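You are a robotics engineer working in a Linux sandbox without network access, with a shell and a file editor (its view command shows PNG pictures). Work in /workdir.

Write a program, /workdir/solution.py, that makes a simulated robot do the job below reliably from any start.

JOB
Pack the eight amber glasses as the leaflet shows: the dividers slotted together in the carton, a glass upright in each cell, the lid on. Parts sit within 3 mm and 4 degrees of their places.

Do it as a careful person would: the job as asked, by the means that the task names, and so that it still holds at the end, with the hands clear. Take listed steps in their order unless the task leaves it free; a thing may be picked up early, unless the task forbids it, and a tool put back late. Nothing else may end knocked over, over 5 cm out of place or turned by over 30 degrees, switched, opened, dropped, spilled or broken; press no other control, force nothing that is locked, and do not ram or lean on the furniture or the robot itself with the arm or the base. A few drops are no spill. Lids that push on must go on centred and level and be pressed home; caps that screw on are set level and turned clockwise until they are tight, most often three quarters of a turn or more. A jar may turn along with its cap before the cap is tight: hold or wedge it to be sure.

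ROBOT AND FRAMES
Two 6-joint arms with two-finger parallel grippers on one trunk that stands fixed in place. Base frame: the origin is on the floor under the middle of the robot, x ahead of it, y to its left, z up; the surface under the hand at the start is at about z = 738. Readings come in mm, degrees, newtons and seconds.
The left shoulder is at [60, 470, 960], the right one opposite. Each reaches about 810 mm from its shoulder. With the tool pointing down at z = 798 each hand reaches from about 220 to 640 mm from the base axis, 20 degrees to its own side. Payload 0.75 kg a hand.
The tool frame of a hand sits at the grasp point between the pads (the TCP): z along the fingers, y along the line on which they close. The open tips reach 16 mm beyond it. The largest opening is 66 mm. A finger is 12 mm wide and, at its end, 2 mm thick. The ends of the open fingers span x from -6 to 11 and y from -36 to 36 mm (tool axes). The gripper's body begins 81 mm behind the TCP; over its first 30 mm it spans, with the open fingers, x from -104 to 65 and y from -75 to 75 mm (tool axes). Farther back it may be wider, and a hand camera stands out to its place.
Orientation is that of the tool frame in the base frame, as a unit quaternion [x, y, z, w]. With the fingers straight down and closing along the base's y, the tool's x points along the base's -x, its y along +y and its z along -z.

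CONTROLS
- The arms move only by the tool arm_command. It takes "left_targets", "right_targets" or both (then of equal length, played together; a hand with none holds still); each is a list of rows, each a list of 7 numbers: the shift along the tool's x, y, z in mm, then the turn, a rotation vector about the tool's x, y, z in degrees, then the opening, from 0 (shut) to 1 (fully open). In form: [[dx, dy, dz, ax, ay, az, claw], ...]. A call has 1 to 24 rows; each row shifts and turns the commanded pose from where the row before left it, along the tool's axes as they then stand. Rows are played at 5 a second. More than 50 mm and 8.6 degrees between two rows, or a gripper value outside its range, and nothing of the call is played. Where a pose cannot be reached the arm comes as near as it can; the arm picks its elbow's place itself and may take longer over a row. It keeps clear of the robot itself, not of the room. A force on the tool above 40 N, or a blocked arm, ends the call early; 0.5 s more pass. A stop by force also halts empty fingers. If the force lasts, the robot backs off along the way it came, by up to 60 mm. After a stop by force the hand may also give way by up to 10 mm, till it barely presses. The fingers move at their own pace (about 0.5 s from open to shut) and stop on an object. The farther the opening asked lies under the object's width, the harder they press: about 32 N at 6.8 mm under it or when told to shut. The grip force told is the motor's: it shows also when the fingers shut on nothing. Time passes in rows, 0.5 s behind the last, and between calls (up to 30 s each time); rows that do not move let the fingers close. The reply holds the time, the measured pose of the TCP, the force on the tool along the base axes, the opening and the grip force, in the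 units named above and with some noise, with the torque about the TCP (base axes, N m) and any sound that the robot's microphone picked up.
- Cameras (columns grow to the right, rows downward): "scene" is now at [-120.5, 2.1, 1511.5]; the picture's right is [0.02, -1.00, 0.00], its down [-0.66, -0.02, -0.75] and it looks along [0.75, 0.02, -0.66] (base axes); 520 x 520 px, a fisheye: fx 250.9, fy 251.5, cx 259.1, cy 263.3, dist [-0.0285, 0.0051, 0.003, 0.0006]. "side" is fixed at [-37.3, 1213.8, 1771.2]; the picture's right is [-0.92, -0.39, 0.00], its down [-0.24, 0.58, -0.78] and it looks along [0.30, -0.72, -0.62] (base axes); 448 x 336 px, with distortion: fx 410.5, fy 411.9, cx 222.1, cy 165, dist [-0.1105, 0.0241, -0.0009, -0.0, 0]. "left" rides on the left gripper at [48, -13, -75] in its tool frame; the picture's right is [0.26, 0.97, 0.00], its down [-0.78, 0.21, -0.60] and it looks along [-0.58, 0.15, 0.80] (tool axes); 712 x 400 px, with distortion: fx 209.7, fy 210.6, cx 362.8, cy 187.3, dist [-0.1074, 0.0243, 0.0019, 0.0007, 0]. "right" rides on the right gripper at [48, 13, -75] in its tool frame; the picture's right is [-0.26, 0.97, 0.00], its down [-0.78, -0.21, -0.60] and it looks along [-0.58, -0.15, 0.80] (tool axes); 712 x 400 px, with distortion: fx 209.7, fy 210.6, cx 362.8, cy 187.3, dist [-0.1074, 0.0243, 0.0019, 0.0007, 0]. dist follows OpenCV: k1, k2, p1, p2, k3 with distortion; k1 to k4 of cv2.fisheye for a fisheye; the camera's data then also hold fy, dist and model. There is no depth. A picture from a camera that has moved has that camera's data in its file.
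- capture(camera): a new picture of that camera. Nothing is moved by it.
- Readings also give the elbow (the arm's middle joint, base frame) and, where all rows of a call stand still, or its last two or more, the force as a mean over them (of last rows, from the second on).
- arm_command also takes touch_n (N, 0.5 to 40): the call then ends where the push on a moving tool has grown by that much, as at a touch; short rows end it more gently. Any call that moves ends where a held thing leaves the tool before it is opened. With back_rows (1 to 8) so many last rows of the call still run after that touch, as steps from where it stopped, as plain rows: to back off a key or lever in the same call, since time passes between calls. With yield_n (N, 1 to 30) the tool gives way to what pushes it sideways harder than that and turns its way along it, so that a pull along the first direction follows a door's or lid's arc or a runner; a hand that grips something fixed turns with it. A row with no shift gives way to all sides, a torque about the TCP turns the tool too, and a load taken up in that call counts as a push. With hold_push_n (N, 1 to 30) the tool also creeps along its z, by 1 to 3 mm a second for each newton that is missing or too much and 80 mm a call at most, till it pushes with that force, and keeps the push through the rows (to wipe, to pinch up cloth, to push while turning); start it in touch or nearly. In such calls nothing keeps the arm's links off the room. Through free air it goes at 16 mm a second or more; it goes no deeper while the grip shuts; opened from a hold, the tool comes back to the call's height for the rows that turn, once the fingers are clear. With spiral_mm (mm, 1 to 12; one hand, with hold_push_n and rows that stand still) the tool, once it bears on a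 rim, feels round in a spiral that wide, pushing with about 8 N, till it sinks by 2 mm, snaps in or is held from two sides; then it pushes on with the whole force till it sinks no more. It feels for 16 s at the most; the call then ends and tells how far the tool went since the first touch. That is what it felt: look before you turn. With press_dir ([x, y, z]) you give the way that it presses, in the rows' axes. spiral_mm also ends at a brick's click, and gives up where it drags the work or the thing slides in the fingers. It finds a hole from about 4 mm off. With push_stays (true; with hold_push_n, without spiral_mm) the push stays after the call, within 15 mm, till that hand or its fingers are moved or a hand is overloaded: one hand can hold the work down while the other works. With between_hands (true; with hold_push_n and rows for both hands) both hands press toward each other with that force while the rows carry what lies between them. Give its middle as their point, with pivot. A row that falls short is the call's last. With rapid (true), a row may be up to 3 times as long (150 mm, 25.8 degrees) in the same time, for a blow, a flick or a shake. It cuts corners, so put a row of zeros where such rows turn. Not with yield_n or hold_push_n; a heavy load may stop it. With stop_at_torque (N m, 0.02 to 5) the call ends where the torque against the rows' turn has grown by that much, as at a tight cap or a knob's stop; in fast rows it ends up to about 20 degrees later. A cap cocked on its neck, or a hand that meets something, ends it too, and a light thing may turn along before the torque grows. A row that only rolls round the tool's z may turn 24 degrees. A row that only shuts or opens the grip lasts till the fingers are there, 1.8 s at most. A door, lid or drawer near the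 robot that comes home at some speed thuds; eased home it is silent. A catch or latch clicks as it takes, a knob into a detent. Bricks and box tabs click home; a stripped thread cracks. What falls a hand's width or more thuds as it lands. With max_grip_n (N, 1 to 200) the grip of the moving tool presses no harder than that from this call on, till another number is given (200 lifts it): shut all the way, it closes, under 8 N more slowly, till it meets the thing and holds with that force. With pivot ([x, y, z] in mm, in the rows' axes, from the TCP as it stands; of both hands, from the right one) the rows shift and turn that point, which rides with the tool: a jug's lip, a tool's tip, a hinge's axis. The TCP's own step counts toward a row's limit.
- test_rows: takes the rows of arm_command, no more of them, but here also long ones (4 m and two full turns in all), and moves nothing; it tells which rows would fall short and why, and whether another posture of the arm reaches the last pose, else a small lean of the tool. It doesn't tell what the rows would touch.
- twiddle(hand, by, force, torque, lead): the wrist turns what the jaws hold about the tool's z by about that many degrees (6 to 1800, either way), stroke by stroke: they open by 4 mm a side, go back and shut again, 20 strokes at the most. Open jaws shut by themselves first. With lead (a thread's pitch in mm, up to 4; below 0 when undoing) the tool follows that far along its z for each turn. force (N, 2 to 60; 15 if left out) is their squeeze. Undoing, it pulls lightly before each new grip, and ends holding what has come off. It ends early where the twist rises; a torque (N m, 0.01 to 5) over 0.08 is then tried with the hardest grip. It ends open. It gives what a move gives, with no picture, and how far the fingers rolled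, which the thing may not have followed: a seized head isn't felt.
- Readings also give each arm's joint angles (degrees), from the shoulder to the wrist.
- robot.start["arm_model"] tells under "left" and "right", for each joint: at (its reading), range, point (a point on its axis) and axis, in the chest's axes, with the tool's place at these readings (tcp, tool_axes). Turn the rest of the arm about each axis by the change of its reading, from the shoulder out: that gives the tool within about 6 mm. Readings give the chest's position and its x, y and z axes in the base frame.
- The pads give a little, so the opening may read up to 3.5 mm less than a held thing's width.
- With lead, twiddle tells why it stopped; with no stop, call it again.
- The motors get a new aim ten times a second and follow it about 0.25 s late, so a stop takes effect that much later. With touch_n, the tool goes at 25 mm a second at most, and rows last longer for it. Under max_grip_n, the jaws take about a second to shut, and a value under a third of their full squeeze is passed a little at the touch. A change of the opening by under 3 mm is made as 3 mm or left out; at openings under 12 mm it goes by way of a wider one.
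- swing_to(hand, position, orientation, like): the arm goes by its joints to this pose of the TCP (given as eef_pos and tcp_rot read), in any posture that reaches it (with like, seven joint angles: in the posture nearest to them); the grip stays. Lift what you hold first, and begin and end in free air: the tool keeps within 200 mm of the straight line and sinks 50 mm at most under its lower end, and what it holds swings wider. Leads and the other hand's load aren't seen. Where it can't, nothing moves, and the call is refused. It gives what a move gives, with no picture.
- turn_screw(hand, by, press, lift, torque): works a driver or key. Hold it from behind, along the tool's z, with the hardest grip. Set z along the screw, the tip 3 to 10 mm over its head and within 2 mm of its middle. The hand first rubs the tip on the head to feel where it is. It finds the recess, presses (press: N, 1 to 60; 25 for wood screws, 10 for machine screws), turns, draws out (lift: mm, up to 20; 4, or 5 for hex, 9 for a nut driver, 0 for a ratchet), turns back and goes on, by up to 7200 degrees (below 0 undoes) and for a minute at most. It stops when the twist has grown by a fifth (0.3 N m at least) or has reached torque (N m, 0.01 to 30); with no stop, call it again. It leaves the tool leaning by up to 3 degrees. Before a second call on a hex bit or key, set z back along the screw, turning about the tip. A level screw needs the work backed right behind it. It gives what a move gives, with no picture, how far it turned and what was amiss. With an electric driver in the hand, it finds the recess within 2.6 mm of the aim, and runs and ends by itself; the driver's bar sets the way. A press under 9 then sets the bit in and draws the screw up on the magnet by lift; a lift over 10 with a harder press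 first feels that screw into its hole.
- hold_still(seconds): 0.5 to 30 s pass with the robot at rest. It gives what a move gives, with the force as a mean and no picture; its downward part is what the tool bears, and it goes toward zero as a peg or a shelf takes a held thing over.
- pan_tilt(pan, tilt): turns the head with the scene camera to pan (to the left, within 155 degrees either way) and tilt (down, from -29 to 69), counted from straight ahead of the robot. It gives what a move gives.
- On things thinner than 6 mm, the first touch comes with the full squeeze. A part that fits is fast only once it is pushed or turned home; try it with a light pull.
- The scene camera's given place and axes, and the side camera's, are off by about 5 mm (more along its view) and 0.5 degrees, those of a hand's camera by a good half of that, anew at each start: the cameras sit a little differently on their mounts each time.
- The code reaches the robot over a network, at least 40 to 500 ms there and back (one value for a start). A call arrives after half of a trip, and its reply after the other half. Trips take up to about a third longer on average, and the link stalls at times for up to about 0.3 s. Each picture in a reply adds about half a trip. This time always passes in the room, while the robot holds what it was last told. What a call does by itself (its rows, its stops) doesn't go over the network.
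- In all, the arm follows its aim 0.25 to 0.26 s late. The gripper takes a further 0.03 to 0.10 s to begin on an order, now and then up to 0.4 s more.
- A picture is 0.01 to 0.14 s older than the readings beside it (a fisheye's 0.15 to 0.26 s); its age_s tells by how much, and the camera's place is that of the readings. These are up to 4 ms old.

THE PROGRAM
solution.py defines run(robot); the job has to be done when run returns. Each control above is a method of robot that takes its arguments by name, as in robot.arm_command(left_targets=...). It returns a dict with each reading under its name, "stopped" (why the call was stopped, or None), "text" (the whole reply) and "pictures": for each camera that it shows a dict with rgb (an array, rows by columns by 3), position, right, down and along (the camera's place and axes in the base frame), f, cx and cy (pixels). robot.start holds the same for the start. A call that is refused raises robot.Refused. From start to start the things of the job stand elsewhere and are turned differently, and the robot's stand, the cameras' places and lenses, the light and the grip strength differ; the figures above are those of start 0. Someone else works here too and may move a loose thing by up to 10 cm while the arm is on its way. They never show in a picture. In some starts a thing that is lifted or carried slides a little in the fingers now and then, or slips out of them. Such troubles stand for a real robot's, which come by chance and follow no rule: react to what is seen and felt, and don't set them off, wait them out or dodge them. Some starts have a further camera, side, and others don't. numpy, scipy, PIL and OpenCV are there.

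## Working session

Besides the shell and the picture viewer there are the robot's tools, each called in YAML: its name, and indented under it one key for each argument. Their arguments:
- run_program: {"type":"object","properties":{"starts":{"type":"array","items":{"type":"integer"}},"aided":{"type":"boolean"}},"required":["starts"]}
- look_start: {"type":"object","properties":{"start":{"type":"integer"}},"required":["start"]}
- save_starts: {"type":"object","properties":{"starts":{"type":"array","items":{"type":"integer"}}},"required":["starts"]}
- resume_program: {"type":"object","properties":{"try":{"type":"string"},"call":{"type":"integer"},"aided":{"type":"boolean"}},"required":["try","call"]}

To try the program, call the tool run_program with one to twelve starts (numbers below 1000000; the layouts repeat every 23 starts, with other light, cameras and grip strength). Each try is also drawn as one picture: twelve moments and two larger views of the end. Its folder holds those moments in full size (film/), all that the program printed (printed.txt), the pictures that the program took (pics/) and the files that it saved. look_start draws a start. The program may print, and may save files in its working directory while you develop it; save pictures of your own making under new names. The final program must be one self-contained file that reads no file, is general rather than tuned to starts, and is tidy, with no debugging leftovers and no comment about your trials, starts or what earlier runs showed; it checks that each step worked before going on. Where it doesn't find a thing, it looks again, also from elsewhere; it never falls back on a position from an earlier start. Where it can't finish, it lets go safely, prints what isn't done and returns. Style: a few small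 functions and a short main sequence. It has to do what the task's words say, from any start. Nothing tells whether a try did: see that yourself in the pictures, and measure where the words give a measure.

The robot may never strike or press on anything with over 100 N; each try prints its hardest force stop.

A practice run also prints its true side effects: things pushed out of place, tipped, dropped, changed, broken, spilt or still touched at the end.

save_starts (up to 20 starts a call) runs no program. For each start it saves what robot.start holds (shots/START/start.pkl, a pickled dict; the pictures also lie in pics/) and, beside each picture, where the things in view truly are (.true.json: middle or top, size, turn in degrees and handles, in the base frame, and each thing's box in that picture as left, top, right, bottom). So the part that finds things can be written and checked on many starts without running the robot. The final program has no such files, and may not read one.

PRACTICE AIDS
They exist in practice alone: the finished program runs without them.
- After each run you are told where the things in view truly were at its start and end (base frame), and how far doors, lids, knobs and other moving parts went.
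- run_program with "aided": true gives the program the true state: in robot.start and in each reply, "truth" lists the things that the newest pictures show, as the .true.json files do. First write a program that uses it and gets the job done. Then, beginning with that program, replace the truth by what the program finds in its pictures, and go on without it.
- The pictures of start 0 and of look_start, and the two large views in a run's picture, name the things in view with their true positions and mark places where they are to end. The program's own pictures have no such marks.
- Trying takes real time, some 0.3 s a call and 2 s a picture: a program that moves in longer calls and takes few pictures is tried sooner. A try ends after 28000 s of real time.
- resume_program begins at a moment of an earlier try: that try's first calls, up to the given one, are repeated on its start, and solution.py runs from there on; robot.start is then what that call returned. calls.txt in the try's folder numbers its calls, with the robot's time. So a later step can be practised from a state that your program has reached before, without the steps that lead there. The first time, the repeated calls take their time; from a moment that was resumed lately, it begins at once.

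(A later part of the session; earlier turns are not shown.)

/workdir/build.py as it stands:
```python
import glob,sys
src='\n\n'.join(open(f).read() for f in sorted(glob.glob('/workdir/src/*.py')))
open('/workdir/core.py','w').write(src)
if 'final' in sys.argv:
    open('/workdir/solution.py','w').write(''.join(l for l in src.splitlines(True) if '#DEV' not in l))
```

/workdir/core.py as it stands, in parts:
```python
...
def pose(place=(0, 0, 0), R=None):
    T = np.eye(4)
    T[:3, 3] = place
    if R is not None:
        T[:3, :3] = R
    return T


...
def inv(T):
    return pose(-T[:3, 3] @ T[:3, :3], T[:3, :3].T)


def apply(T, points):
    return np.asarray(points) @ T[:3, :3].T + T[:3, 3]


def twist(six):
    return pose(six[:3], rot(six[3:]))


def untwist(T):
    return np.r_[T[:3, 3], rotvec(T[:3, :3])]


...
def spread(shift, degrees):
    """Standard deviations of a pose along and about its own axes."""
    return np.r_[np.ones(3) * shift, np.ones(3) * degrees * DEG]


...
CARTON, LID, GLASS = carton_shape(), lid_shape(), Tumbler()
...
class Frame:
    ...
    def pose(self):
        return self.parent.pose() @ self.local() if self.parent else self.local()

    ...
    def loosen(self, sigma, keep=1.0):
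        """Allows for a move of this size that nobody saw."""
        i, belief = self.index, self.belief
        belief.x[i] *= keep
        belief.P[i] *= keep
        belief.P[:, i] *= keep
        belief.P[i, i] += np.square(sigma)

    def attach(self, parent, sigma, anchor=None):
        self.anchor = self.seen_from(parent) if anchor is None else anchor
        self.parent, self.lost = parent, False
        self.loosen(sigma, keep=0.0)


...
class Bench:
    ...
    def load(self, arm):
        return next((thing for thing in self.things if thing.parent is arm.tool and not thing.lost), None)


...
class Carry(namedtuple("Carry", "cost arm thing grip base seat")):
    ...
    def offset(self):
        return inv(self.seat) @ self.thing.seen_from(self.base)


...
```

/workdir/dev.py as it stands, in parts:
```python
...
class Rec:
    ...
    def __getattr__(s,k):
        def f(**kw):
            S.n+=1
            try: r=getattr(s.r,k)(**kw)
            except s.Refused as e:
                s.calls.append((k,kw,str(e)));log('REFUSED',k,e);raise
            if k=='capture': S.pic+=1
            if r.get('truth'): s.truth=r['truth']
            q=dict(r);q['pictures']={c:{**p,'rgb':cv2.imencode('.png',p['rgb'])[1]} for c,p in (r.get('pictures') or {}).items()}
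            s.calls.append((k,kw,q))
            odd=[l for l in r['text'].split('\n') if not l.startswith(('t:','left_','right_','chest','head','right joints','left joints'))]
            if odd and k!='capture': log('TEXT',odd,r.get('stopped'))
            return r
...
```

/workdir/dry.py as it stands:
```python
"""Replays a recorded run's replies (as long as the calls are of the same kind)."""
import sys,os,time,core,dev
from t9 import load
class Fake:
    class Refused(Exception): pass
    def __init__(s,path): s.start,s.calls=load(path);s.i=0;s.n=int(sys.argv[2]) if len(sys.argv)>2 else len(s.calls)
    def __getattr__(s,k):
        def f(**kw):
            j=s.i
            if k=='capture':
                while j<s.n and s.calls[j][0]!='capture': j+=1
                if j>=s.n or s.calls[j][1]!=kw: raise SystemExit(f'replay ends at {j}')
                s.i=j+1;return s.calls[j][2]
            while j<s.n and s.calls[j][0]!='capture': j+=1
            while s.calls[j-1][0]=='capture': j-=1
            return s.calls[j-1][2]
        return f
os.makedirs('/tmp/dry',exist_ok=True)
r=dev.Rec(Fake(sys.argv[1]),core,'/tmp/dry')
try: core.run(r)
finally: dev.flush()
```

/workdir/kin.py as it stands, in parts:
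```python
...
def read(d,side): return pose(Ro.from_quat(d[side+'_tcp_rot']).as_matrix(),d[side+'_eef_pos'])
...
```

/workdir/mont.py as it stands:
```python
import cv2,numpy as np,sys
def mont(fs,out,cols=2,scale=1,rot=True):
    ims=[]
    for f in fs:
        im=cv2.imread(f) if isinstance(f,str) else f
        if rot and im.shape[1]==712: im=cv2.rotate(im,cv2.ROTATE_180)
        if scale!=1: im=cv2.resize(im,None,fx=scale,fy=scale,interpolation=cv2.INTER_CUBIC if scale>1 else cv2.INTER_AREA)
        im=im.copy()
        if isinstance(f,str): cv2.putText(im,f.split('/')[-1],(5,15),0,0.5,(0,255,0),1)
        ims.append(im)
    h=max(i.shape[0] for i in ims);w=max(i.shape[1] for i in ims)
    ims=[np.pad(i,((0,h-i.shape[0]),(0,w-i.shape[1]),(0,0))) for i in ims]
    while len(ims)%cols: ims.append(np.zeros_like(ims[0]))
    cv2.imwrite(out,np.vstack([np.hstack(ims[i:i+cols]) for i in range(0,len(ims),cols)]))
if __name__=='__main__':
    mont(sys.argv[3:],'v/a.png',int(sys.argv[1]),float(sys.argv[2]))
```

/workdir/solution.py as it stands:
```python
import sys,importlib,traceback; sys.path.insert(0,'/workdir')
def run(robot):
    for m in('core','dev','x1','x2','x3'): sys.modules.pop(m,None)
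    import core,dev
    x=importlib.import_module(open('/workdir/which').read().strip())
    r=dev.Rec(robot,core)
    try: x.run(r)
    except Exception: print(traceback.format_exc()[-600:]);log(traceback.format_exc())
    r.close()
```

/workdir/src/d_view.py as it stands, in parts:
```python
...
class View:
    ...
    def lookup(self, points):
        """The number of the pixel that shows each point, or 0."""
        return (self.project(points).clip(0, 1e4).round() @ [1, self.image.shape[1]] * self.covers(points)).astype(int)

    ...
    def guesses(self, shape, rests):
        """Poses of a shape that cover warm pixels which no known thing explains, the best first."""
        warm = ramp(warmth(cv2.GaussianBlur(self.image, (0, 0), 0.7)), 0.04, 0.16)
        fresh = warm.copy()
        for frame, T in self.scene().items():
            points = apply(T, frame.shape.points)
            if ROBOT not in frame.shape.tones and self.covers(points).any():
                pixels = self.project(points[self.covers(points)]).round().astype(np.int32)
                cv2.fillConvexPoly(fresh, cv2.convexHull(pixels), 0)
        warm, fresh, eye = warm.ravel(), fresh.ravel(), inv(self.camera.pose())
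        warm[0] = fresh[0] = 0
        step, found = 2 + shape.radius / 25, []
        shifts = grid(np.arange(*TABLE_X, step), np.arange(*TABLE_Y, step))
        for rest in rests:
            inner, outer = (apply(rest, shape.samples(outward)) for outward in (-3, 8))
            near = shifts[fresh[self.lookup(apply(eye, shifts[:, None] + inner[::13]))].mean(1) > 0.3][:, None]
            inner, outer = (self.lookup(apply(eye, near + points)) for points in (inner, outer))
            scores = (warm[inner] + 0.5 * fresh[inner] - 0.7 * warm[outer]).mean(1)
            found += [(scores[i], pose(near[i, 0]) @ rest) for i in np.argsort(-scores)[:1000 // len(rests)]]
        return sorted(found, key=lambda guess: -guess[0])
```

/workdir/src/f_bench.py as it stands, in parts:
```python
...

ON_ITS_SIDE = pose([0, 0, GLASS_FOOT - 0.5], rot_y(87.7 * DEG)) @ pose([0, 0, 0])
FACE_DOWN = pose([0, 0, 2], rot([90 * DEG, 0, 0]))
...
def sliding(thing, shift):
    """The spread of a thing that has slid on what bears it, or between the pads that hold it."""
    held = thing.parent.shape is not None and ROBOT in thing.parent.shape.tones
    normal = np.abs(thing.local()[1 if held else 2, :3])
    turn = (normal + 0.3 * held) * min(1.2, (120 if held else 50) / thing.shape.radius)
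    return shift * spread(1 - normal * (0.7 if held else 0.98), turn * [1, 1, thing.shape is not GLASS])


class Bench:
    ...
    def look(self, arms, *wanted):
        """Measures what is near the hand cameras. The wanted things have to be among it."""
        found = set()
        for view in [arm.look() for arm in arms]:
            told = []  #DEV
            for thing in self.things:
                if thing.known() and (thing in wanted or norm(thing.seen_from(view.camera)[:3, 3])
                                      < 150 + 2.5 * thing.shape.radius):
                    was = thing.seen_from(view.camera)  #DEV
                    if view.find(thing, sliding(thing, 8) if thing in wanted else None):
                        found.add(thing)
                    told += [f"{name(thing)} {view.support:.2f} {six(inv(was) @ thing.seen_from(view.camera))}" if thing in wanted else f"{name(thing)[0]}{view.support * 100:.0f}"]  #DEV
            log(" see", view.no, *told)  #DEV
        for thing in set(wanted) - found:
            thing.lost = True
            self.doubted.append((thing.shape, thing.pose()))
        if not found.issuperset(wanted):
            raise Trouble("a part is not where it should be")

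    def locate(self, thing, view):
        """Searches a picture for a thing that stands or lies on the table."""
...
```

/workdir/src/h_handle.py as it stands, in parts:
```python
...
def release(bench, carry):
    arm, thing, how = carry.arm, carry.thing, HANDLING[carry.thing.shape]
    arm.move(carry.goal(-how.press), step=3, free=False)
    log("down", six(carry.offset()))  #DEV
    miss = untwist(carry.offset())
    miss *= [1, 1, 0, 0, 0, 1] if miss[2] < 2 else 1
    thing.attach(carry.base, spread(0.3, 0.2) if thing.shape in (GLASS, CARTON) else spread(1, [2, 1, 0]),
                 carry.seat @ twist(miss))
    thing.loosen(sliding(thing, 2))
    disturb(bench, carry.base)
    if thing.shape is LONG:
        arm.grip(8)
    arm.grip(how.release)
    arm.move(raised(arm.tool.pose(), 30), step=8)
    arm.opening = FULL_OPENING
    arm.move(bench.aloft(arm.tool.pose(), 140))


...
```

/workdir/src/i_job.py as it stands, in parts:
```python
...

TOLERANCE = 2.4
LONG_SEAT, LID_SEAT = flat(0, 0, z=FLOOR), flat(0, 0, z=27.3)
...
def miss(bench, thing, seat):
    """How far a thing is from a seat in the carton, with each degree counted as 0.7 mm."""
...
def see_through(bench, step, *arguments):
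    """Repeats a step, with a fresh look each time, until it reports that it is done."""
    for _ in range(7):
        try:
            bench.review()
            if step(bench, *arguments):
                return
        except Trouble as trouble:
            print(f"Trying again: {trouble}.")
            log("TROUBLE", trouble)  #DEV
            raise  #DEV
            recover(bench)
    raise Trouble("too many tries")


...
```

View /workdir/runs/014_start0/film.png

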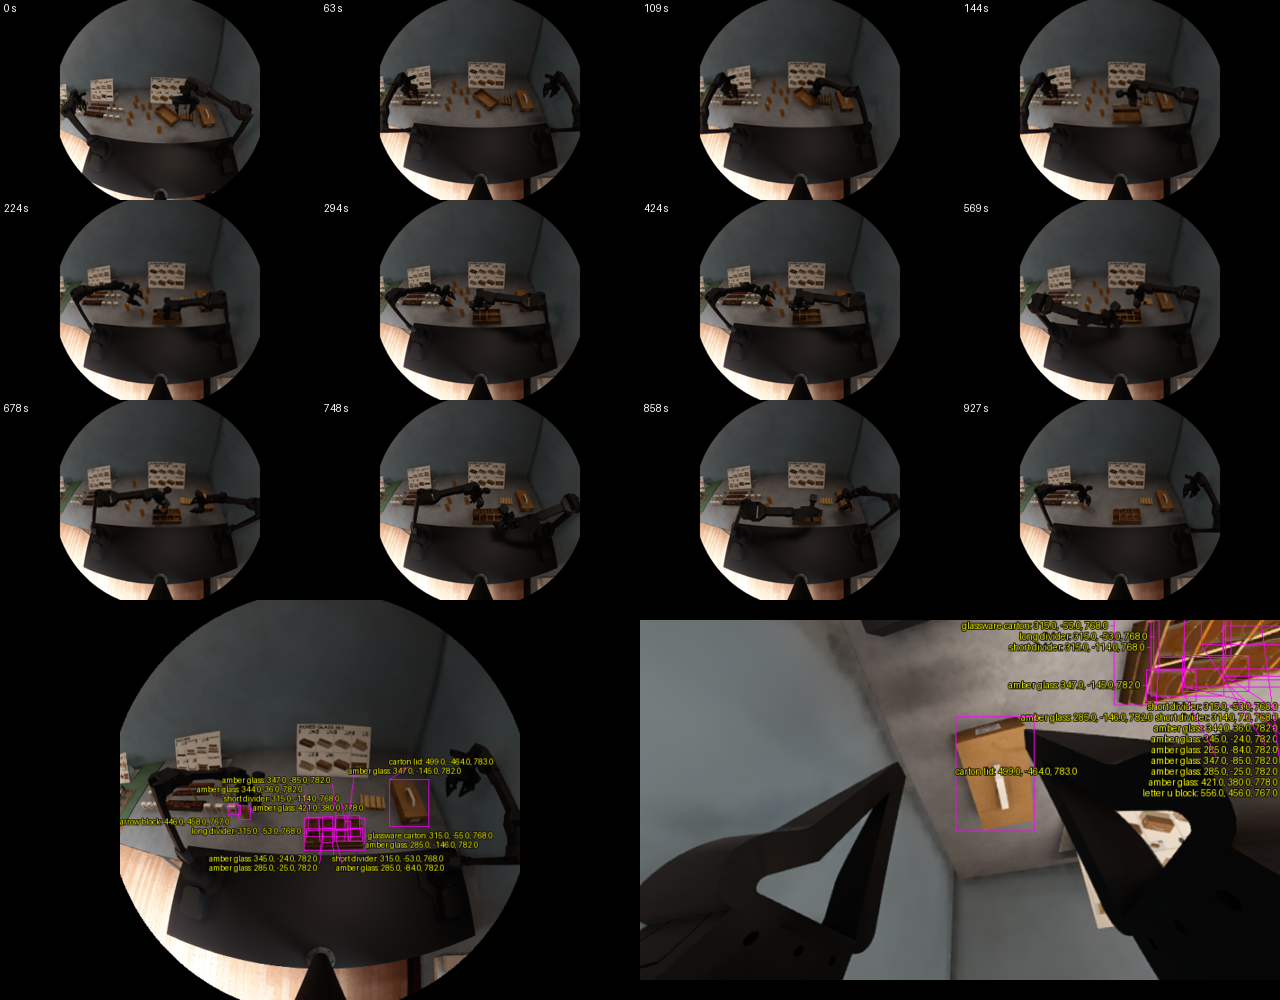

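```bash
cd /workdir && python3 -c "
from mont import *
a=cv2.imread('runs/014_start0/dbg/076.jpg');b=cv2.imread('runs/014_start0/dbg/059.jpg')
mont([a[0:600,250:1150],b[0:600,250:1150]],'v/a.png',2,1)"
```

```text
(no output)
```

View /workdir/v/a.png

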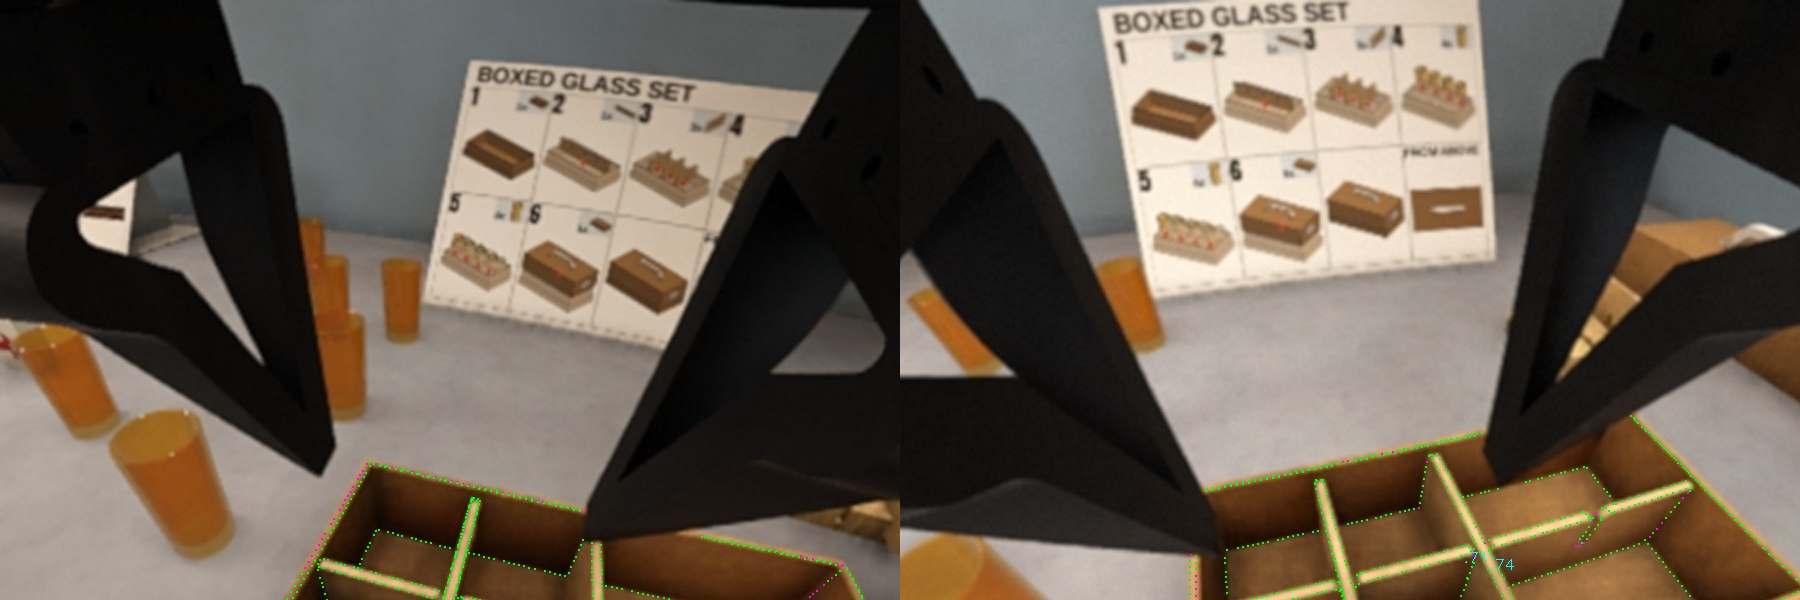

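```bash
cd /workdir && export OPENBLAS_NUM_THREADS=1 && python3 build.py && timeout 550 python3 -m cProfile -o /tmp/prof dry.py runs/014_start0 130 2>&1 | tail -3; python3 -c "
import pstats;pstats.Stats('/tmp/prof').sort_stats('cumtime').print_stats(38)" | cut -c1-130 | tail -42
```

```text
    raise Trouble("a part is not where it should be")
core.Trouble: a part is not where it should be
Trying again: a part is not where it should be.

   ncalls  tottime  percall  cumtime  percall filename:lineno(function)
    400/1    0.004    0.000   31.383   31.383 {built-in method builtins.exec}
        1    0.000    0.000   31.383   31.383 dry.py:1(<module>)
        1    0.000    0.000   29.427   29.427 /workdir/core.py:1227(run)
        2    0.000    0.000   29.088   14.544 /workdir/core.py:1212(see_through)
        2    0.000    0.000   26.812   13.406 /workdir/core.py:863(review)
       11    0.009    0.001   26.363    2.397 /workdir/core.py:833(locate)
       11    1.168    0.106   24.752    2.250 /workdir/core.py:533(guesses)
      830    0.823    0.001   18.053    0.022 /workdir/core.py:424(lookup)
      816    1.621    0.002   16.245    0.020 /workdir/core.py:549(<genexpr>)
     1342    1.348    0.001   12.147    0.009 /workdir/core.py:419(covers)
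     3555    5.581    0.002    8.533    0.002 /workdir/core.py:404(project)
    67233    6.150    0.000    6.150    0.000 {method 'reduce' of 'numpy.ufunc' objects}
    17442    3.383    0.000    3.388    0.000 /workdir/core.py:56(apply)
      108    0.002    0.000    2.966    0.027 /workdir/dev.py:17(match)
      108    0.031    0.000    2.963    0.027 /workdir/core.py:486(match)
       45    0.001    0.000    2.223    0.049 /workdir/core.py:511(find)
        7    0.001    0.000    1.650    0.236 /workdir/core.py:814(look)
        1    0.000    0.000    1.320    1.320 dry.py:6(__init__)
        1    0.027    0.027    1.320    1.320 /workdir/t9.py:3(load)
      199    1.238    0.006    1.238    0.006 {imdecode}
        1    0.000    0.000    1.138    1.138 /workdir/core.py:1175(bring_carton)
        1    0.000    0.000    1.138    1.138 /workdir/core.py:1160(survey)
      324    0.052    0.000    1.101    0.003 /workdir/core.py:449(outline)
      194    0.026    0.000    0.963    0.005 /workdir/core.py:270(relation)
     7538    0.016    0.000    0.803    0.000 /workdir/core.py:305(seen_from)
39852/17001    0.052    0.000    0.790    0.000 /workdir/core.py:302(pose)
        1    0.000    0.000    0.727    0.727 /workdir/core.py:1117(move_part)
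      335    0.128    0.000    0.671    0.002 /workdir/core.py:435(cast)
    494/3    0.003    0.000    0.629    0.210 <frozen importlib._bootstrap>:1349(_find_and_load)
    493/3    0.002    0.000    0.629    0.210 <frozen importlib._bootstrap>:1304(_find_and_load_unlocked)
    474/3    0.002    0.000    0.629    0.210 <frozen importlib._bootstrap>:911(_load_unlocked)
    386/3    0.001    0.000    0.628    0.209 <frozen importlib._bootstrap_external>:1017(exec_module)
   1174/8    0.003    0.000    0.627    0.078 <frozen importlib._bootstrap>:480(_call_with_frames_removed)
```

```bash
cd /workdir && python3 - <<'EOF'
import re
def sub(f,a,b):
    s=open(f).read(); assert s.count(a)==1,(f,a,s.count(a)); open(f,'w').write(s.replace(a,b))
sub('src/d_view.py','''        warm, fresh, eye = warm.ravel(), fresh.ravel(), inv(self.camera.pose())
        warm[0] = fresh[0] = 0
''','''        likely = cv2.dilate(fresh, np.ones((5, 5))).ravel() > 0.3
        warm, fresh, eye = warm.ravel(), fresh.ravel(), inv(self.camera.pose())
        warm[0] = fresh[0] = likely[0] = 0
''')
sub('src/d_view.py','''            near = shifts[fresh[self.lookup(apply(eye, shifts[:, None] + inner[::13]))].mean(1) > 0.3][:, None]
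''','''            near = shifts[likely[self.lookup(apply(eye, shifts + inner.mean(0)))]][:, None]
            near = near[fresh[self.lookup(apply(eye, near + inner[::13]))].mean(1) > 0.3]
''')
sub('src/f_bench.py',' @ pose([0, 0, 0])','')
sub('src/f_bench.py','''        for thing in set(wanted) - found:
            thing.lost = True
            self.doubted.append((thing.shape, thing.pose()))
''','''        for thing in set(wanted) - found:
            if thing in map(self.load, self.arms):
                thing.loosen(sliding(thing, 6))
            else:
                thing.lost = True
                self.doubted.append((thing.shape, thing.pose()))
''')
sub('src/h_handle.py','''    miss = untwist(carry.offset())
    miss *= [1, 1, 0, 0, 0, 1] if miss[2] < 2 else 1
    thing.attach(carry.base, spread(0.3, 0.2) if thing.shape in (GLASS, CARTON) else spread(1, [2, 1, 0]),
                 carry.seat @ twist(miss))
''','''    offset, level = untwist(carry.offset()), np.array([1, 1, 0, 0, 0, 1])
    unsure = carry.base is bench.carton and offset[2] > 2
    thing.attach(carry.base, spread(0.3, 0.2) + unsure * np.abs(offset) * (1 - level), carry.seat @ twist(offset * level))
''')
sub('src/i_job.py','''            raise  #DEV
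''','')
sub('src/i_job.py','TOLERANCE = 2.4','TOLERANCE = 2.2')
EOF
python3 build.py; cat which
```

```text
core
```

run_program:
  starts: [101,102,103,104]
  aided: true

```text
start 101: the program ran to its end; ended at 778 s after 447 calls; force stops 0; side effects: cell glass5 is still touched; picture: runs/015_start101/film.png
truly, at the start (base frame, mm): glassware carton middle [581.0, -108.0, 774.0], turned -168.0 degrees; long divider middle [547.0, -328.0, 778.0], turned 2.0 degrees; short divider middle [544.0, -233.0, 778.0], turned 2.0 degrees; short divider middle [545.0, -264.0, 778.0], turned 2.0 degrees; short divider middle [546.0, -296.0, 778.0], turned 2.0 degrees; amber glass middle [425.0, 359.0, 784.0], turned 17.0 degrees; amber glass middle [504.0, 123.0, 784.0], turned -37.0 degrees; amber glass middle [722.0, 292.0, 784.0], turned -125.0 degrees; amber glass middle [552.0, 26.0, 784.0], turned -91.0 degrees; amber glass middle [565.0, 281.0, 784.0], turned -154.0 degrees; amber glass middle [627.0, 194.0, 784.0], turned -118.0 degrees; amber glass middle [645.0, 105.0, 784.0], turned 88.0 degrees; amber glass middle [324.0, 71.0, 784.0], turned 50.0 degrees; carton lid middle [468.0, -527.0, 789.0], turned 52.0 degrees; slotted block middle [546.0, -280.0, 755.0], turned 2.0 degrees; arrow block middle [448.0, 445.0, 773.0], turned -83.0 degrees
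truly, at the end (base frame, mm): glassware carton middle [315.0, -109.0, 774.0], turned -90.0 degrees; long divider middle [315.0, -108.0, 774.0], turned 90.0 degrees; short divider middle [314.0, -168.0, 774.0], turned -1.0 degrees; short divider middle [316.0, -48.0, 774.0], turned -1.0 degrees; short divider middle [315.0, -108.0, 774.0], turned -1.0 degrees; amber glass middle [425.0, 359.0, 784.0], turned 17.0 degrees; amber glass middle [345.0, -79.0, 788.0], turned -56.0 degrees; amber glass middle [805.0, 275.0, 784.0], turned -124.0 degrees; amber glass middle [344.0, -199.0, 788.0], turned 178.0 degrees; amber glass middle [277.0, 508.0, 1066.0], turned -75.0 degrees; amber glass middle [345.0, -20.0, 788.0], turned -143.0 degrees; amber glass middle [344.0, -139.0, 788.0], turned 109.0 degrees; amber glass middle [324.0, 71.0, 784.0], turned 50.0 degrees; carton lid middle [468.0, -527.0, 789.0], turned 52.0 degrees; letter f block middle [445.0, 525.0, 773.0], turned -91.0 degrees; arrow block middle [448.0, 445.0, 773.0], turned -83.0 degrees
Trying again: a part is not where it should be.
Trying again: the left arm was stopped: stopped in row 5 (left hand): the held thing left the tool; the commanded pose is now the measured one.
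Trying again: the right arm was stopped: out of reach.
Trying again: the right arm was stopped: stopped in row 19 (right hand): the arm was blocked (upper arm on something outside); the commanded pose is now the measured one.
Trying again: the right arm was stopped: stopped in row 19 (right hand): the arm was blocked (upper arm on something outside); the commanded pose is now the measured one.
Trying again: the right arm was stopped: out of reach.
Trying again: the right arm was stopped: stopped in row 19 (right hand): the arm was blocked (upper arm on something outside); the commanded pose is now the measured one.
Trying again: the right arm was stopped: stopped in row 19 (right hand): the arm was blocked (upper arm on something outside); the commanded pose is now the measured one.
Trying again: the right arm was stopped: stopped in row 19 (right hand): the arm was blocked (upper arm on something outside); the commanded pose is now the measured one.
Traceback (most recent call last):
  File "solution.py", line 7, in run
    try: x.run(r)
         ~~~~~^^^
  File "/workdir/core.py", line 1239, in run
    see_through(bench, fill, bench.glasses, seat)
    ~~~~~~~~~~~^^^^^^^^^^^^^^^^^^^^^^^^^^^^^^^^^^
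  File "/workdir/core.py", line 1227, in see_through
    raise Trouble("too many tries")
core.Trouble: too many tries

start 102: the program ran to its end; ended at 934 s after 552 calls; force stops 0; side effects: none; picture: runs/015_start102/film.png
truly, at the start (base frame, mm): glassware carton middle [431.0, -88.0, 772.0], turned -8.0 degrees; long divider middle [525.0, -335.0, 776.0], turned 4.0 degrees; short divider middle [519.0, -239.0, 776.0], turned 4.0 degrees; short divider middle [521.0, -271.0, 776.0], turned 4.0 degrees; short divider middle [523.0, -303.0, 776.0], turned 4.0 degrees; amber glass middle [638.0, 45.0, 783.0], turned -18.0 degrees; amber glass middle [567.0, 139.0, 783.0], turned -140.0 degrees; amber glass middle [467.0, 160.0, 783.0], turned -82.0 degrees; amber glass middle [493.0, 84.0, 783.0], turned 128.0 degrees; amber glass middle [583.0, 239.0, 783.0], turned 19.0 degrees; amber glass middle [655.0, 166.0, 783.0], turned 133.0 degrees; amber glass middle [644.0, -95.0, 783.0], turned 95.0 degrees; amber glass middle [406.0, 313.0, 783.0], turned -14.0 degrees; carton lid middle [619.0, -503.0, 787.0], turned -158.0 degrees; slotted block middle [522.0, -287.0, 753.0], turned 4.0 degrees
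truly, at the end (base frame, mm): glassware carton middle [313.0, -57.0, 772.0], turned 90.0 degrees; long divider middle [312.0, -58.0, 772.0], turned 90.0 degrees; short divider middle [313.0, -58.0, 772.0], turned 0.0 degrees; short divider middle [313.0, -118.0, 773.0], turned 0.0 degrees; short divider middle [312.0, 2.0, 772.0], turned 0.0 degrees; amber glass middle [343.0, -86.0, 787.0], turned -65.0 degrees; amber glass middle [342.0, -28.0, 787.0], turned -141.0 degrees; amber glass middle [344.0, 33.0, 787.0], turned -113.0 degrees; amber glass middle [281.0, -149.0, 787.0], turned 128.0 degrees; amber glass middle [282.0, -87.0, 787.0], turned 18.0 degrees; amber glass middle [343.0, -146.0, 787.0], turned 117.0 degrees; amber glass middle [283.0, -26.0, 787.0], turned 50.0 degrees; amber glass middle [284.0, 32.0, 787.0], turned -45.0 degrees; carton lid middle [313.0, -55.0, 815.0], turned -90.0 degrees; letter f block middle [476.0, 506.0, 771.0], turned -92.0 degrees; arrow block middle [477.0, 426.0, 771.0], turned -85.0 degrees
Trying again: a part is not where it should be.

start 103: the program ran to its end; ended at 1265 s after 761 calls; force stops 0; side effects: none; picture: runs/015_start103/film.png
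truly, at the start (base frame, mm): glassware carton middle [425.0, -46.0, 780.0], turned 103.0 degrees; long divider middle [577.0, -366.0, 784.0], turned -3.0 degrees; short divider middle [582.0, -270.0, 784.0], turned -3.0 degrees; short divider middle [581.0, -302.0, 784.0], turned -3.0 degrees; short divider middle [579.0, -334.0, 784.0], turned -3.0 degrees; amber glass middle [575.0, -194.0, 790.0], turned 30.0 degrees; amber glass middle [455.0, 175.0, 790.0], turned -48.0 degrees; amber glass middle [332.0, 297.0, 790.0], turned 172.0 degrees; amber glass middle [531.0, 134.0, 790.0], turned -6.0 degrees; amber glass middle [611.0, 299.0, 790.0], turned 22.0 degrees; amber glass middle [291.0, 170.0, 790.0], turned 10.0 degrees; amber glass middle [603.0, -44.0, 790.0], turned 50.0 degrees; amber glass middle [533.0, 214.0, 790.0], turned 52.0 degrees; carton lid middle [487.0, -571.0, 795.0], turned -76.0 degrees; arrow block middle [394.0, 401.0, 779.0], turned -79.0 degrees; slotted block middle [580.0, -318.0, 761.0], turned -3.0 degrees
truly, at the end (base frame, mm): glassware carton middle [367.0, -47.0, 780.0], turned 85.0 degrees; long divider middle [368.0, -46.0, 780.0], turned 86.0 degrees; short divider middle [363.0, -106.0, 780.0], turned -5.0 degrees; short divider middle [372.0, 13.0, 780.0], turned -5.0 degrees; short divider middle [368.0, -46.0, 780.0], turned -4.0 degrees; amber glass middle [405.0, 40.0, 794.0], turned 55.0 degrees; amber glass middle [336.0, -76.0, 794.0], turned -58.0 degrees; amber glass middle [344.0, 45.0, 794.0], turned 152.0 degrees; amber glass middle [395.0, -81.0, 794.0], turned 4.0 degrees; amber glass middle [390.0, -141.0, 794.0], turned 35.0 degrees; amber glass middle [340.0, -15.0, 794.0], turned 5.0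 degrees; amber glass middle [399.0, -20.0, 794.0], turned -15.0 degrees; amber glass middle [330.0, -134.0, 794.0], turned 3.0 degrees; carton lid middle [368.0, -46.0, 823.0], turned 85.0 degrees; letter f block middle [385.0, 480.0, 779.0], turned -86.0 degrees; letter o block middle [376.0, 560.0, 779.0], turned -85.0 degrees

start 104: the program ran to its end; ended at 1202 s after 638 calls; force stops 2, the hardest at 46 N; side effects: cell glass2 is still touched; picture: runs/015_start104/film.png
truly, at the start (base frame, mm): glassware carton middle [508.0, -178.0, 768.0], turned -174.0 degrees; long divider middle [450.0, -429.0, 772.0], turned 6.0 degrees; short divider middle [439.0, -333.0, 772.0], turned 6.0 degrees; short divider middle [443.0, -365.0, 772.0], turned 6.0 degrees; short divider middle [446.0, -397.0, 772.0], turned 6.0 degrees; amber glass middle [566.0, 193.0, 778.0], turned 28.0 degrees; amber glass middle [344.0, 301.0, 778.0], turned -151.0 degrees; amber glass middle [508.0, 285.0, 778.0], turned -171.0 degrees; amber glass middle [714.0, 161.0, 778.0], turned 165.0 degrees; amber glass middle [490.0, 113.0, 778.0], turned -99.0 degrees; amber glass middle [296.0, 12.0, 778.0], turned 91.0 degrees; amber glass middle [442.0, 216.0, 778.0], turned 11.0 degrees; amber glass middle [368.0, -59.0, 778.0], turned 48.0 degrees; carton lid middle [530.0, -575.0, 783.0], turned 162.0 degrees; slotted block middle [444.0, -381.0, 749.0], turned 6.0 degrees
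truly, at the end (base frame, mm): glassware carton middle [365.0, -110.0, 768.0], turned 180.0 degrees; long divider middle [367.0, -111.0, 768.0], turned 0.0 degrees; short divider middle [366.0, -111.0, 768.0], turned 85.0 degrees; short divider middle [426.0, -111.0, 768.0], turned 90.0 degrees; short divider middle [306.0, -110.0, 768.0], turned 89.0 degrees; amber glass middle [335.0, -138.0, 782.0], turned -1.0 degrees; amber glass middle [285.0, 501.0, 1075.0], turned 143.0 degrees; amber glass middle [276.0, -141.0, 782.0], turned -171.0 degrees; amber glass middle [395.0, -138.0, 782.0], turned 134.0 degrees; amber glass middle [454.0, -140.0, 782.0], turned -158.0 degrees; amber glass middle [395.0, -79.0, 782.0], turned 77.0 degrees; amber glass middle [456.0, -82.0, 782.0], turned 58.0 degrees; amber glass middle [343.0, -87.0, 782.0], turned -86.0 degrees; carton lid middle [530.0, -575.0, 783.0], turned 162.0 degrees; letter o block middle [411.0, 527.0, 767.0], turned -90.0 degrees; letter f block middle [413.0, 447.0, 767.0], turned -92.0 degrees
Trying again: a part is not where it should be.
Trying again: a part is not where it should be.
Trying again: the left arm was stopped: stopped in row 7 (left hand): the held thing left the tool; the commanded pose is now the measured one.
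Trying again: a part is not where it should be.
Trying again: the left arm was stopped: stopped in row 3 (left hand): the force on the tool passed its limit at 40 N (the readings are from after the stop); the commanded pose is now the measured one.
Trying again: a part is not where it should be.
Trying again: the left arm was stopped: stopped in row 3 (left hand): the force on the tool passed its limit at 46 N (the readings are from after the stop); the commanded pose is now the measured one.
Traceback (most recent call last):
  File "solution.py", line 7, in run
    try: x.run(r)
         ~~~~~^^^
  File "/workdir/core.py", line 1239, in run
    see_through(bench, fill, bench.glasses, seat)
    ~~~~~~~~~~~^^^^^^^^^^^^^^^^^^^^^^^^^^^^^^^^^^
  File "/workdir/core.py", line 1227, in see_through
    raise Trouble("too many tries")
core.Trouble: too many tries
```

```bash
cd /workdir && grep -E "CARRY|END|TROUBLE|TEXT|shifted|gone|locate" runs/015_start101/log.txt | tail -n +12 | cut -c1-170 | head -60
```

```text
[17|6] == CARRY carton right cost 1.0 slant 0 [586.1 -109.1] [315 -105.]
[37|11] END [.8 -1.2 0 0 0 -.1] TRUE [1 4 .1] 0
[39|13] == CARRY long right cost 1.3 slant 0 [551.9 -329.3] [315.8 -104.4]
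[68|25] shifted carton .38 .55 [-10.8 -.6 2.5 -.8 -.3 -.2]
[76|27] END [-1.5 -.7 -.5 1.3 0 .5] TRUE [-1 -1 -.5] 0
[77|28] == CARRY short right cost 2.1 slant 10 [551.4 -295.6] [316.5 -108.4]
[112|40] END [1.1 -.3 -.3 0 .1 -.3] TRUE [0 1 -.5] 0
[113|41] == CARRY short right cost 2.4 slant 10 [549.7 -264.1] [317.1 -48.5]
[144|53] END [.5 -.2 .4 .1 0 -.5] TRUE [0 0 -.5] 0
[145|54] == CARRY short right cost 1.8 slant 10 [549.1 -232.1] [319.4 -167.5]
[178|66] END [1.3 0 .2 0 0 -.9] TRUE [-1 1 -.5] 0
[179|67] == CARRY glass left cost 3.3 slant 44 [734.3 294.3] [349.2 -198.2]
[182|68] shifted glass .0 .94 [-13.9 5.7 -.6 0 .1 0]
[184|69] TROUBLE a part is not where it should be
[188|70] locate glass [1.48, 1.87, 1.16, .94] [798.3 272.8 744.2 0 0 0]
[188|70] == CARRY glass right cost 3.3 slant 44 [560.8 26.3] [348.9 -198.2]
[226|80] END [.6 -.6 -.2 0 0 .3] TRUE [0 -1 -.6] 0
[227|81] == CARRY glass left cost 2.5 slant 36 [650.4 105.4] [349.3 -137.2]
[236|83] TEXT ['stopped in row 5 (left hand): the held thing left the tool; the commanded pose is now the measured one'] stopped in row 5 (left hand): the held thing left
[236|83] TROUBLE the left arm was stopped: stopped in row 5 (left hand): the held thing left the tool; the commanded pose is now the measured one
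[241|84] locate glass [2.01, 1.38, 1.68, 1.59] [649.2 108.4 744.8 0 0 0]
[241|84] == CARRY glass left cost 2.5 slant 36 [647 108.2] [347.7 -136.7]
[286|98] shifted carton .38 .55 [1.7 .9 3.1 .5 -.4 .2]
[295|100] END [-.5 -.3 .1 0 0 .2] TRUE [-1 0 -.6] 0
[296|101] == CARRY glass left cost 1.7 slant 20 [505.6 124.5] [347.8 -76.6]
[331|111] END [-.5 -.3 .1 0 0 .1] TRUE [0 0 -.6] 0
[332|112] == CARRY glass left cost 1.7 slant 20 [628.2 197.1] [347.7 -17]
[365|122] END [-.7 -.9 -.1 0 0 .3] TRUE [.5 -.9 -.6] 0
[366|123] == CARRY glass left cost 3.7 slant 44 [566.2 285.2] [287.5 -197.5]
[381|125] TEXT ["right hand out of reach, approached as far as the arm can: row 17 (row 17: the arm would meet the robot's body; short by 10.0 mm and 3.0 degrees)"] None
[381|125] TROUBLE the right arm was stopped: out of reach
[388|126] == CARRY glass left cost 3.1 slant 44 [233.6 499.2] [287.4 -197.5]
[391|126] TEXT ['the right upper arm leant on something, up to 25 N', 'stops so far: 1', 'stopped in row 19 (right hand): the arm was blocked (upper arm on something outs
[391|126] TROUBLE the right arm was stopped: stopped in row 19 (right hand): the arm was blocked (upper arm on something outside); the commanded pose is now the measured 
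[392|126] TEXT ['the right upper arm leant on something, up to 26 N', 'stops so far: 1'] None
[393|126] TEXT ['the right upper arm leant on something, up to 28 N', 'stops so far: 1'] None
[394|126] TEXT ['the right upper arm leant on something, up to 28 N', 'stops so far: 1'] None
[395|126] TEXT ['stops so far: 1'] None
[396|126] TEXT ['stops so far: 1'] None
[397|126] TEXT ['stops so far: 1'] None
[398|127] == CARRY glass left cost 3.1 slant 44 [232.1 499.3] [287.4 -197.5]
[399|127] TEXT ['stops so far: 1'] None
[400|127] TEXT ['stops so far: 1'] None
[401|127] TEXT ['the right upper arm leant on something, up to 28 N', 'stops so far: 2', 'stopped in row 19 (right hand): the arm was blocked (upper arm on something outs
[401|127] TROUBLE the right arm was stopped: stopped in row 19 (right hand): the arm was blocked (upper arm on something outside); the commanded pose is now the measured 
[402|127] TEXT ['the right upper arm leant on something, up to 26 N', 'stops so far: 2'] None
[403|127] TEXT ['stops so far: 2'] None
[404|127] TEXT ['stops so far: 2'] None
[405|127] TEXT ['stops so far: 2'] None
[406|127] TEXT ['stops so far: 2'] None
[407|127] TEXT ['stops so far: 2'] None
[408|128] == CARRY glass left cost 3.1 slant 44 [234.7 502.8] [287.3 -197.5]
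[409|128] TEXT ['stops so far: 2'] None
[410|128] TEXT ['stops so far: 2'] None
[411|128] TEXT ["right hand out of reach, approached as far as the arm can: row 17 (row 17: the arm would meet the robot's body; short by 9.0 mm and 2.0 degrees)", 'stops
[411|128] TROUBLE the right arm was stopped: out of reach
[412|128] TEXT ['stops so far: 2'] None
[413|128] TEXT ['stops so far: 2'] None
[414|128] TEXT ['stops so far: 2'] None
[415|128] TEXT ['stops so far: 2'] None
```

```bash
cd /workdir && grep -E "CARRY|END|TROUBLE|TEXT|shifted|gone|locate" runs/015_start104/log.txt | tail -n +12 | cut -c1-170 | head -90
```

```text
[17|6] == CARRY glass left cost 1.2 slant 20 [385.7 -55.5] [340 160.]
[35|11] END [0 1 .1 .1 0 0] TRUE [-12.3 4.8 -.1] 0
[36|12] == CARRY carton right cost .9 slant 0 [523 -175.1] [375 -105.]
[41|14] TROUBLE a part is not where it should be
[45|15] locate carton [1.57] [445.9 -211.4 736.6 0 0 6]
[45|15] == CARRY carton right cost .8 slant 0 [444.4 -209.4] [375 -105.]
[63|20] END [2.1 1.5 -.1 0 0 .2] TRUE [-11 -2 .1] 0
[65|22] == CARRY long right cost 1.3 slant 0 [464.1 -426.6] [377 -103.9]
[99|34] END [-.1 -.7 0 -1.7 -.1 -.3] TRUE [0 1 -.5] 0
[100|35] == CARRY short right cost 2.2 slant 10 [452.4 -330.6] [375.8 -103.2]
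[130|47] END [-.4 -.9 .5 -.3 0 -.6] TRUE [-1 -1 -.5] 0
[131|48] == CARRY short right cost 2.3 slant 10 [455.5 -362.5] [438.8 -103.5]
[164|60] shifted short .53 .71 [-1.4 0 0 -.6 -.1 .5]
[164|60] END [-.4 .3 0 -.1 0 0] TRUE [-1 1 -.5] 0
[165|61] == CARRY short right cost 1.7 slant 10 [459.6 -393.7] [317.7 -104.8]
[198|75] END [.8 -.6 -.2 -.1 0 -.6] TRUE [1 0 -.5] 0
[199|76] == CARRY glass left cost 3.9 slant 50 [729.3 171] [467.2 -134.4]
[202|77] TROUBLE a part is not where it should be
[206|78] locate glass [1.81, 1.49, 1.69, 1.28] [725.7 169.6 738.9 0 0 0]
[206|78] == CARRY glass left cost 3.3 slant 44 [503.1 120] [467.1 -134.4]
[236|86] shifted carton .34 .5 [2.2 4.7 .9 -.1 .7 -1.1]
[256|94] END [-.1 -2 -.5 0 0 -.1] TRUE [.4 -1.4 -.6] 0
[257|95] == CARRY glass left cost 3.2 slant 44 [724.5 172.7] [406.6 -132.7]
[299|105] END [-.5 .3 -.2 0 0 .1] TRUE [-1.4 .4 -.6] 0
[300|106] == CARRY glass left cost 2.1 slant 28 [576.4 203] [346.1 -133.2]
[341|118] END [-.4 .4 0 .1 0 .3] TRUE [-1.4 .4 -.6] 0
[342|119] == CARRY glass left cost 2.2 slant 28 [516.4 293.7] [285.7 -133.7]
[375|129] END [.1 -1.7 -.2 0 0 -.4] TRUE [0 -1 -.6] 0
[376|130] == CARRY glass left cost 2.7 slant 36 [448.3 222.4] [465.5 -72.7]
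[414|140] END [-1.5 -.9 -.1 0 0 -.2] TRUE [-1.4 -1.4 -.6] 0
[415|141] == CARRY glass right cost 1.3 slant 10 [303.8 15.9] [405.7 -73]
[448|151] END [-1.2 .5 -.1 .1 0 .3] TRUE [-1.2 .7 -.6] 0
[449|152] == CARRY glass left cost 1.8 slant 20 [334.2 163.1] [345.5 -73.1]
[465|154] TEXT ['heard: thud', 'stopped in row 7 (left hand): the held thing left the tool; the commanded pose is now the measured one'] stopped in row 7 (left hand): the
[465|154] TROUBLE the left arm was stopped: stopped in row 7 (left hand): the held thing left the tool; the commanded pose is now the measured one
[470|155] locate glass [1.49, 1.74, 1.54, 1.1] [393.2 253.7 757.1 88.6 51.2 -92.2]
[470|155] == CARRY glass left cost 3.4 slant 44 [383.5 249.2] [345.6 -73.4]
[485|159] shifted glass .36 .54 [-9.2 -6.2 4.1 -7.2 13.1 0]
[497|163] shifted glass .49 .69 [7.8 .1 .2 -1.1 -13.7 0]
[497|163] shifted glass .39 .56 [-8.9 -2.3 4.9 -2.2 16.9 0]
[513|167] shifted glass .49 .66 [8.8 -1 .8 -.8 -13.1 0]
[513|167] shifted glass .35 .54 [-10.8 -3 4.5 -2.8 15.9 0]
[524|171] shifted glass .25 .53 [13 -2.1 0 -.1 .2 0]
[524|171] shifted glass .27 .45 [6.4 8.9 .1 0 0 0]
[524|171] END [20.4 7.2 0 0 0 0] TRUE [8.2 2.2 -.6] 180
[525|172] == CARRY glass right cost 2.4 slant 0 [361.9 -87.7] [345.5 -73.7]
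[528|173] TROUBLE a part is not where it should be
[532|174] locate glass [1.08, 1.03, 1.07, 1.18] [798.3 28.2 757.1 -45.6 78.9 47.4]
[532|174] == CARRY glass left cost 1.9 slant 20 [350.2 307.2] [345.5 -73.6]
[556|180] shifted glass .24 .64 [-3.1 5.2 14.3 -1.1 -6.5 0]
[556|180] shifted glass .53 .7 [2.1 -2.1 6.6 3.6 4 0]
[564|182] shifted glass .21 .68 [-4.4 5.7 13.7 8.8 7.6 0]
[572|184] shifted glass .27 .43 [-3.7 2.3 16.1 3.5 1.8 0]
[573|184] TEXT ['stops so far: 1, the hardest at 40 N', 'stopped in row 3 (left hand): the force on the tool passed its limit at 40 N (the readings are from after the sto
[573|184] TROUBLE the left arm was stopped: stopped in row 3 (left hand): the force on the tool passed its limit at 40 N (the readings are from after the stop); the comma
[574|184] TEXT ['stops so far: 1, the hardest at 40 N'] None
[575|184] TEXT ['stops so far: 1, the hardest at 40 N'] None
[576|184] TEXT ['stops so far: 1, the hardest at 40 N'] None
[577|184] TEXT ['stops so far: 1, the hardest at 40 N'] None
[578|184] TEXT ['stops so far: 1, the hardest at 40 N'] None
[579|185] == CARRY glass left cost .7 slant 15 [270.3 508.3] [340 160.]
[580|185] TEXT ['stops so far: 1, the hardest at 40 N'] None
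[582|186] TEXT ['stops so far: 1, the hardest at 40 N'] None
[584|187] TEXT ['stops so far: 1, the hardest at 40 N'] None
[585|187] TEXT ['stops so far: 1, the hardest at 40 N'] None
[586|187] TEXT ['stops so far: 1, the hardest at 40 N'] None
[587|187] TEXT ['stops so far: 1, the hardest at 40 N'] None
[588|188] END [.9 6.7 0 0 0 .1] TRUE [3.9 -1 -.1] 0
[589|189] == CARRY glass left cost 1.8 slant 20 [346.7 160.8] [344.7 -73.9]
[590|189] TEXT ['stops so far: 1, the hardest at 40 N'] None
[592|190] TEXT ['stops so far: 1, the hardest at 40 N'] None
[594|191] TEXT ['stops so far: 1, the hardest at 40 N'] None
[595|191] TEXT ['stops so far: 1, the hardest at 40 N'] None
[596|191] TEXT ['stops so far: 1, the hardest at 40 N'] None
[597|191] TEXT ['stops so far: 1, the hardest at 40 N'] None
[598|191] TEXT ['stops so far: 1, the hardest at 40 N'] None
[599|191] TEXT ['stops so far: 1, the hardest at 40 N'] None
[600|191] TEXT ['stops so far: 1, the hardest at 40 N'] None
[601|191] TEXT ['stops so far: 1, the hardest at 40 N'] None
[602|191] TEXT ['stops so far: 1, the hardest at 40 N'] None
[603|191] TEXT ['stops so far: 1, the hardest at 40 N'] None
[606|193] TEXT ['stops so far: 1, the hardest at 40 N'] None
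[607|193] TEXT ['stops so far: 1, the hardest at 40 N'] None
[608|193] TEXT ['stops so far: 1, the hardest at 40 N'] None
[609|193] TEXT ['stops so far: 1, the hardest at 40 N'] None
[610|193] TEXT ['stops so far: 1, the hardest at 40 N'] None
[611|193] TEXT ['stops so far: 1, the hardest at 40 N'] None
[613|195] TROUBLE a part is not where it should be
[614|195] TEXT ['stops so far: 1, the hardest at 40 N'] None
[615|195] TEXT ['stops so far: 1, the hardest at 40 N'] None
```

```bash
cd /workdir && sed -i "s/'chest','head',/'chest','head','stops so',/" dev.py && cat > t11.py <<'EOF'
import pickle,sys,numpy as np
np.set_printoptions(precision=0,suppress=True,linewidth=200)
st,calls=pickle.load(open(sys.argv[1]+'/calls.pkl','rb'))
for i in map(int,sys.argv[3:]):
    k,kw,r=calls[i-1];s=sys.argv[2]
    print(i,k,[ (a,len(b)) for a,b in kw.items() if 'targ' in a],r['t'],r[s+'_eef_pos'],r[s+'_joint angles'],r[s+'_elbow'],r[s+'_width'],r[s+'_ft_force'])
EOF
python3 t11.py runs/015_start101 right 381 391 345 310; python3 t11.py runs/015_start101 left 234 235 236;  python3 t11.py runs/015_start104 left 463 464 465
python3 - <<'EOF'
import pickle,numpy as np,glob
for p in sorted(glob.glob('/workdir/runs/01[45]*')):
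    st,calls=pickle.load(open(p+'/calls.pkl','rb'))
    for s in ('left','right'):
        Q=np.array([c[2][s+'_joint angles'] for c in calls[:380] if not isinstance(c[2],str)])
        print(p[-8:],s,Q.min(0),Q.max(0))
print(st['arm_model']['right']['range'])
EOF
```

```text
381 arm_command [('right_targets', 19)] 611.0 [153.1, -366.9, 950.1] [37.4, -79.5, 0.0, 163.3, 8.6, 58.3, -12.6] [-166.0, -643.1, 1072.9] 65.9 [1.6, 0.2, 4.7]
391 arm_command [('right_targets', 19)] 636.3 [154.9, -368.4, 936.7] [44.6, -79.2, 0.0, 165.5, 1.9, 55.7, -1.5] [-141.7, -669.0, 1075.1] 65.9 [5.7, 2.2, -2.7]
234 arm_command [('left_targets', 2)] 386.5 [638.4, 102.8, 817.7] [30.5, 57.9, 0.0, 49.1, 10.7, 39.1, -24.3] [306.0, 325.0, 1068.9] 41.0 [-9.2, 4.6, 3.6]
235 arm_command [('left_targets', 5)] 388.1 [637.6, 104.2, 836.9] [30.5, 56.3, 0.0, 48.2, 9.8, 42.2, -23.1] [303.9, 326.8, 1077.2] 41.0 [0.6, -0.7, -6.7]
236 arm_command [('left_targets', 17)] 389.8 [635.0, 107.2, 940.3] [30.7, 49.4, 0.0, 41.8, 6.6, 54.4, -17.9] [289.0, 334.0, 1110.1] 0.0 [-16.9, 11.3, -2.9]
463 arm_command [('left_targets', 2)] 862.6 [323.6, 159.4, 820.4] [52.9, 16.4, 0.0, 121.6, -16.1, 24.0, 37.8] [146.1, 356.9, 1230.9] 40.0 [6.2, -7.3, -0.6]
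464 arm_command [('left_targets', 5)] 864.6 [322.4, 160.2, 844.4] [52.8, 12.7, 0.0, 121.1, -13.5, 27.8, 34.7] [135.0, 371.0, 1239.9] 40.0 [0.1, 0.8, -7.6]
465 arm_command [('left_targets', 12)] 867.3 [327.4, 49.1, 935.9] [58.9, 18.0, 0.0, 92.1, -4.5, 50.3, 17.6] [137.1, 342.0, 1226.9] 0.0 [-0.8, 2.9, -1.4]Traceback (most recent call last):
  File "/workdir/t11.py", line 6, in <module>
    print(i,k,[ (a,len(b)) for a,b in kw.items() if 'targ' in a],r['t'],r[s+'_eef_pos'],r[s+'_joint angles'],r[s+'_elbow'],r[s+'_width'],r[s+'_ft_force'])
                                                                 ~^^^^^
KeyError: 't'
Traceback (most recent call last):
  File "<stdin>", line 5, in <module>
KeyError: 'left_joint angles'
```

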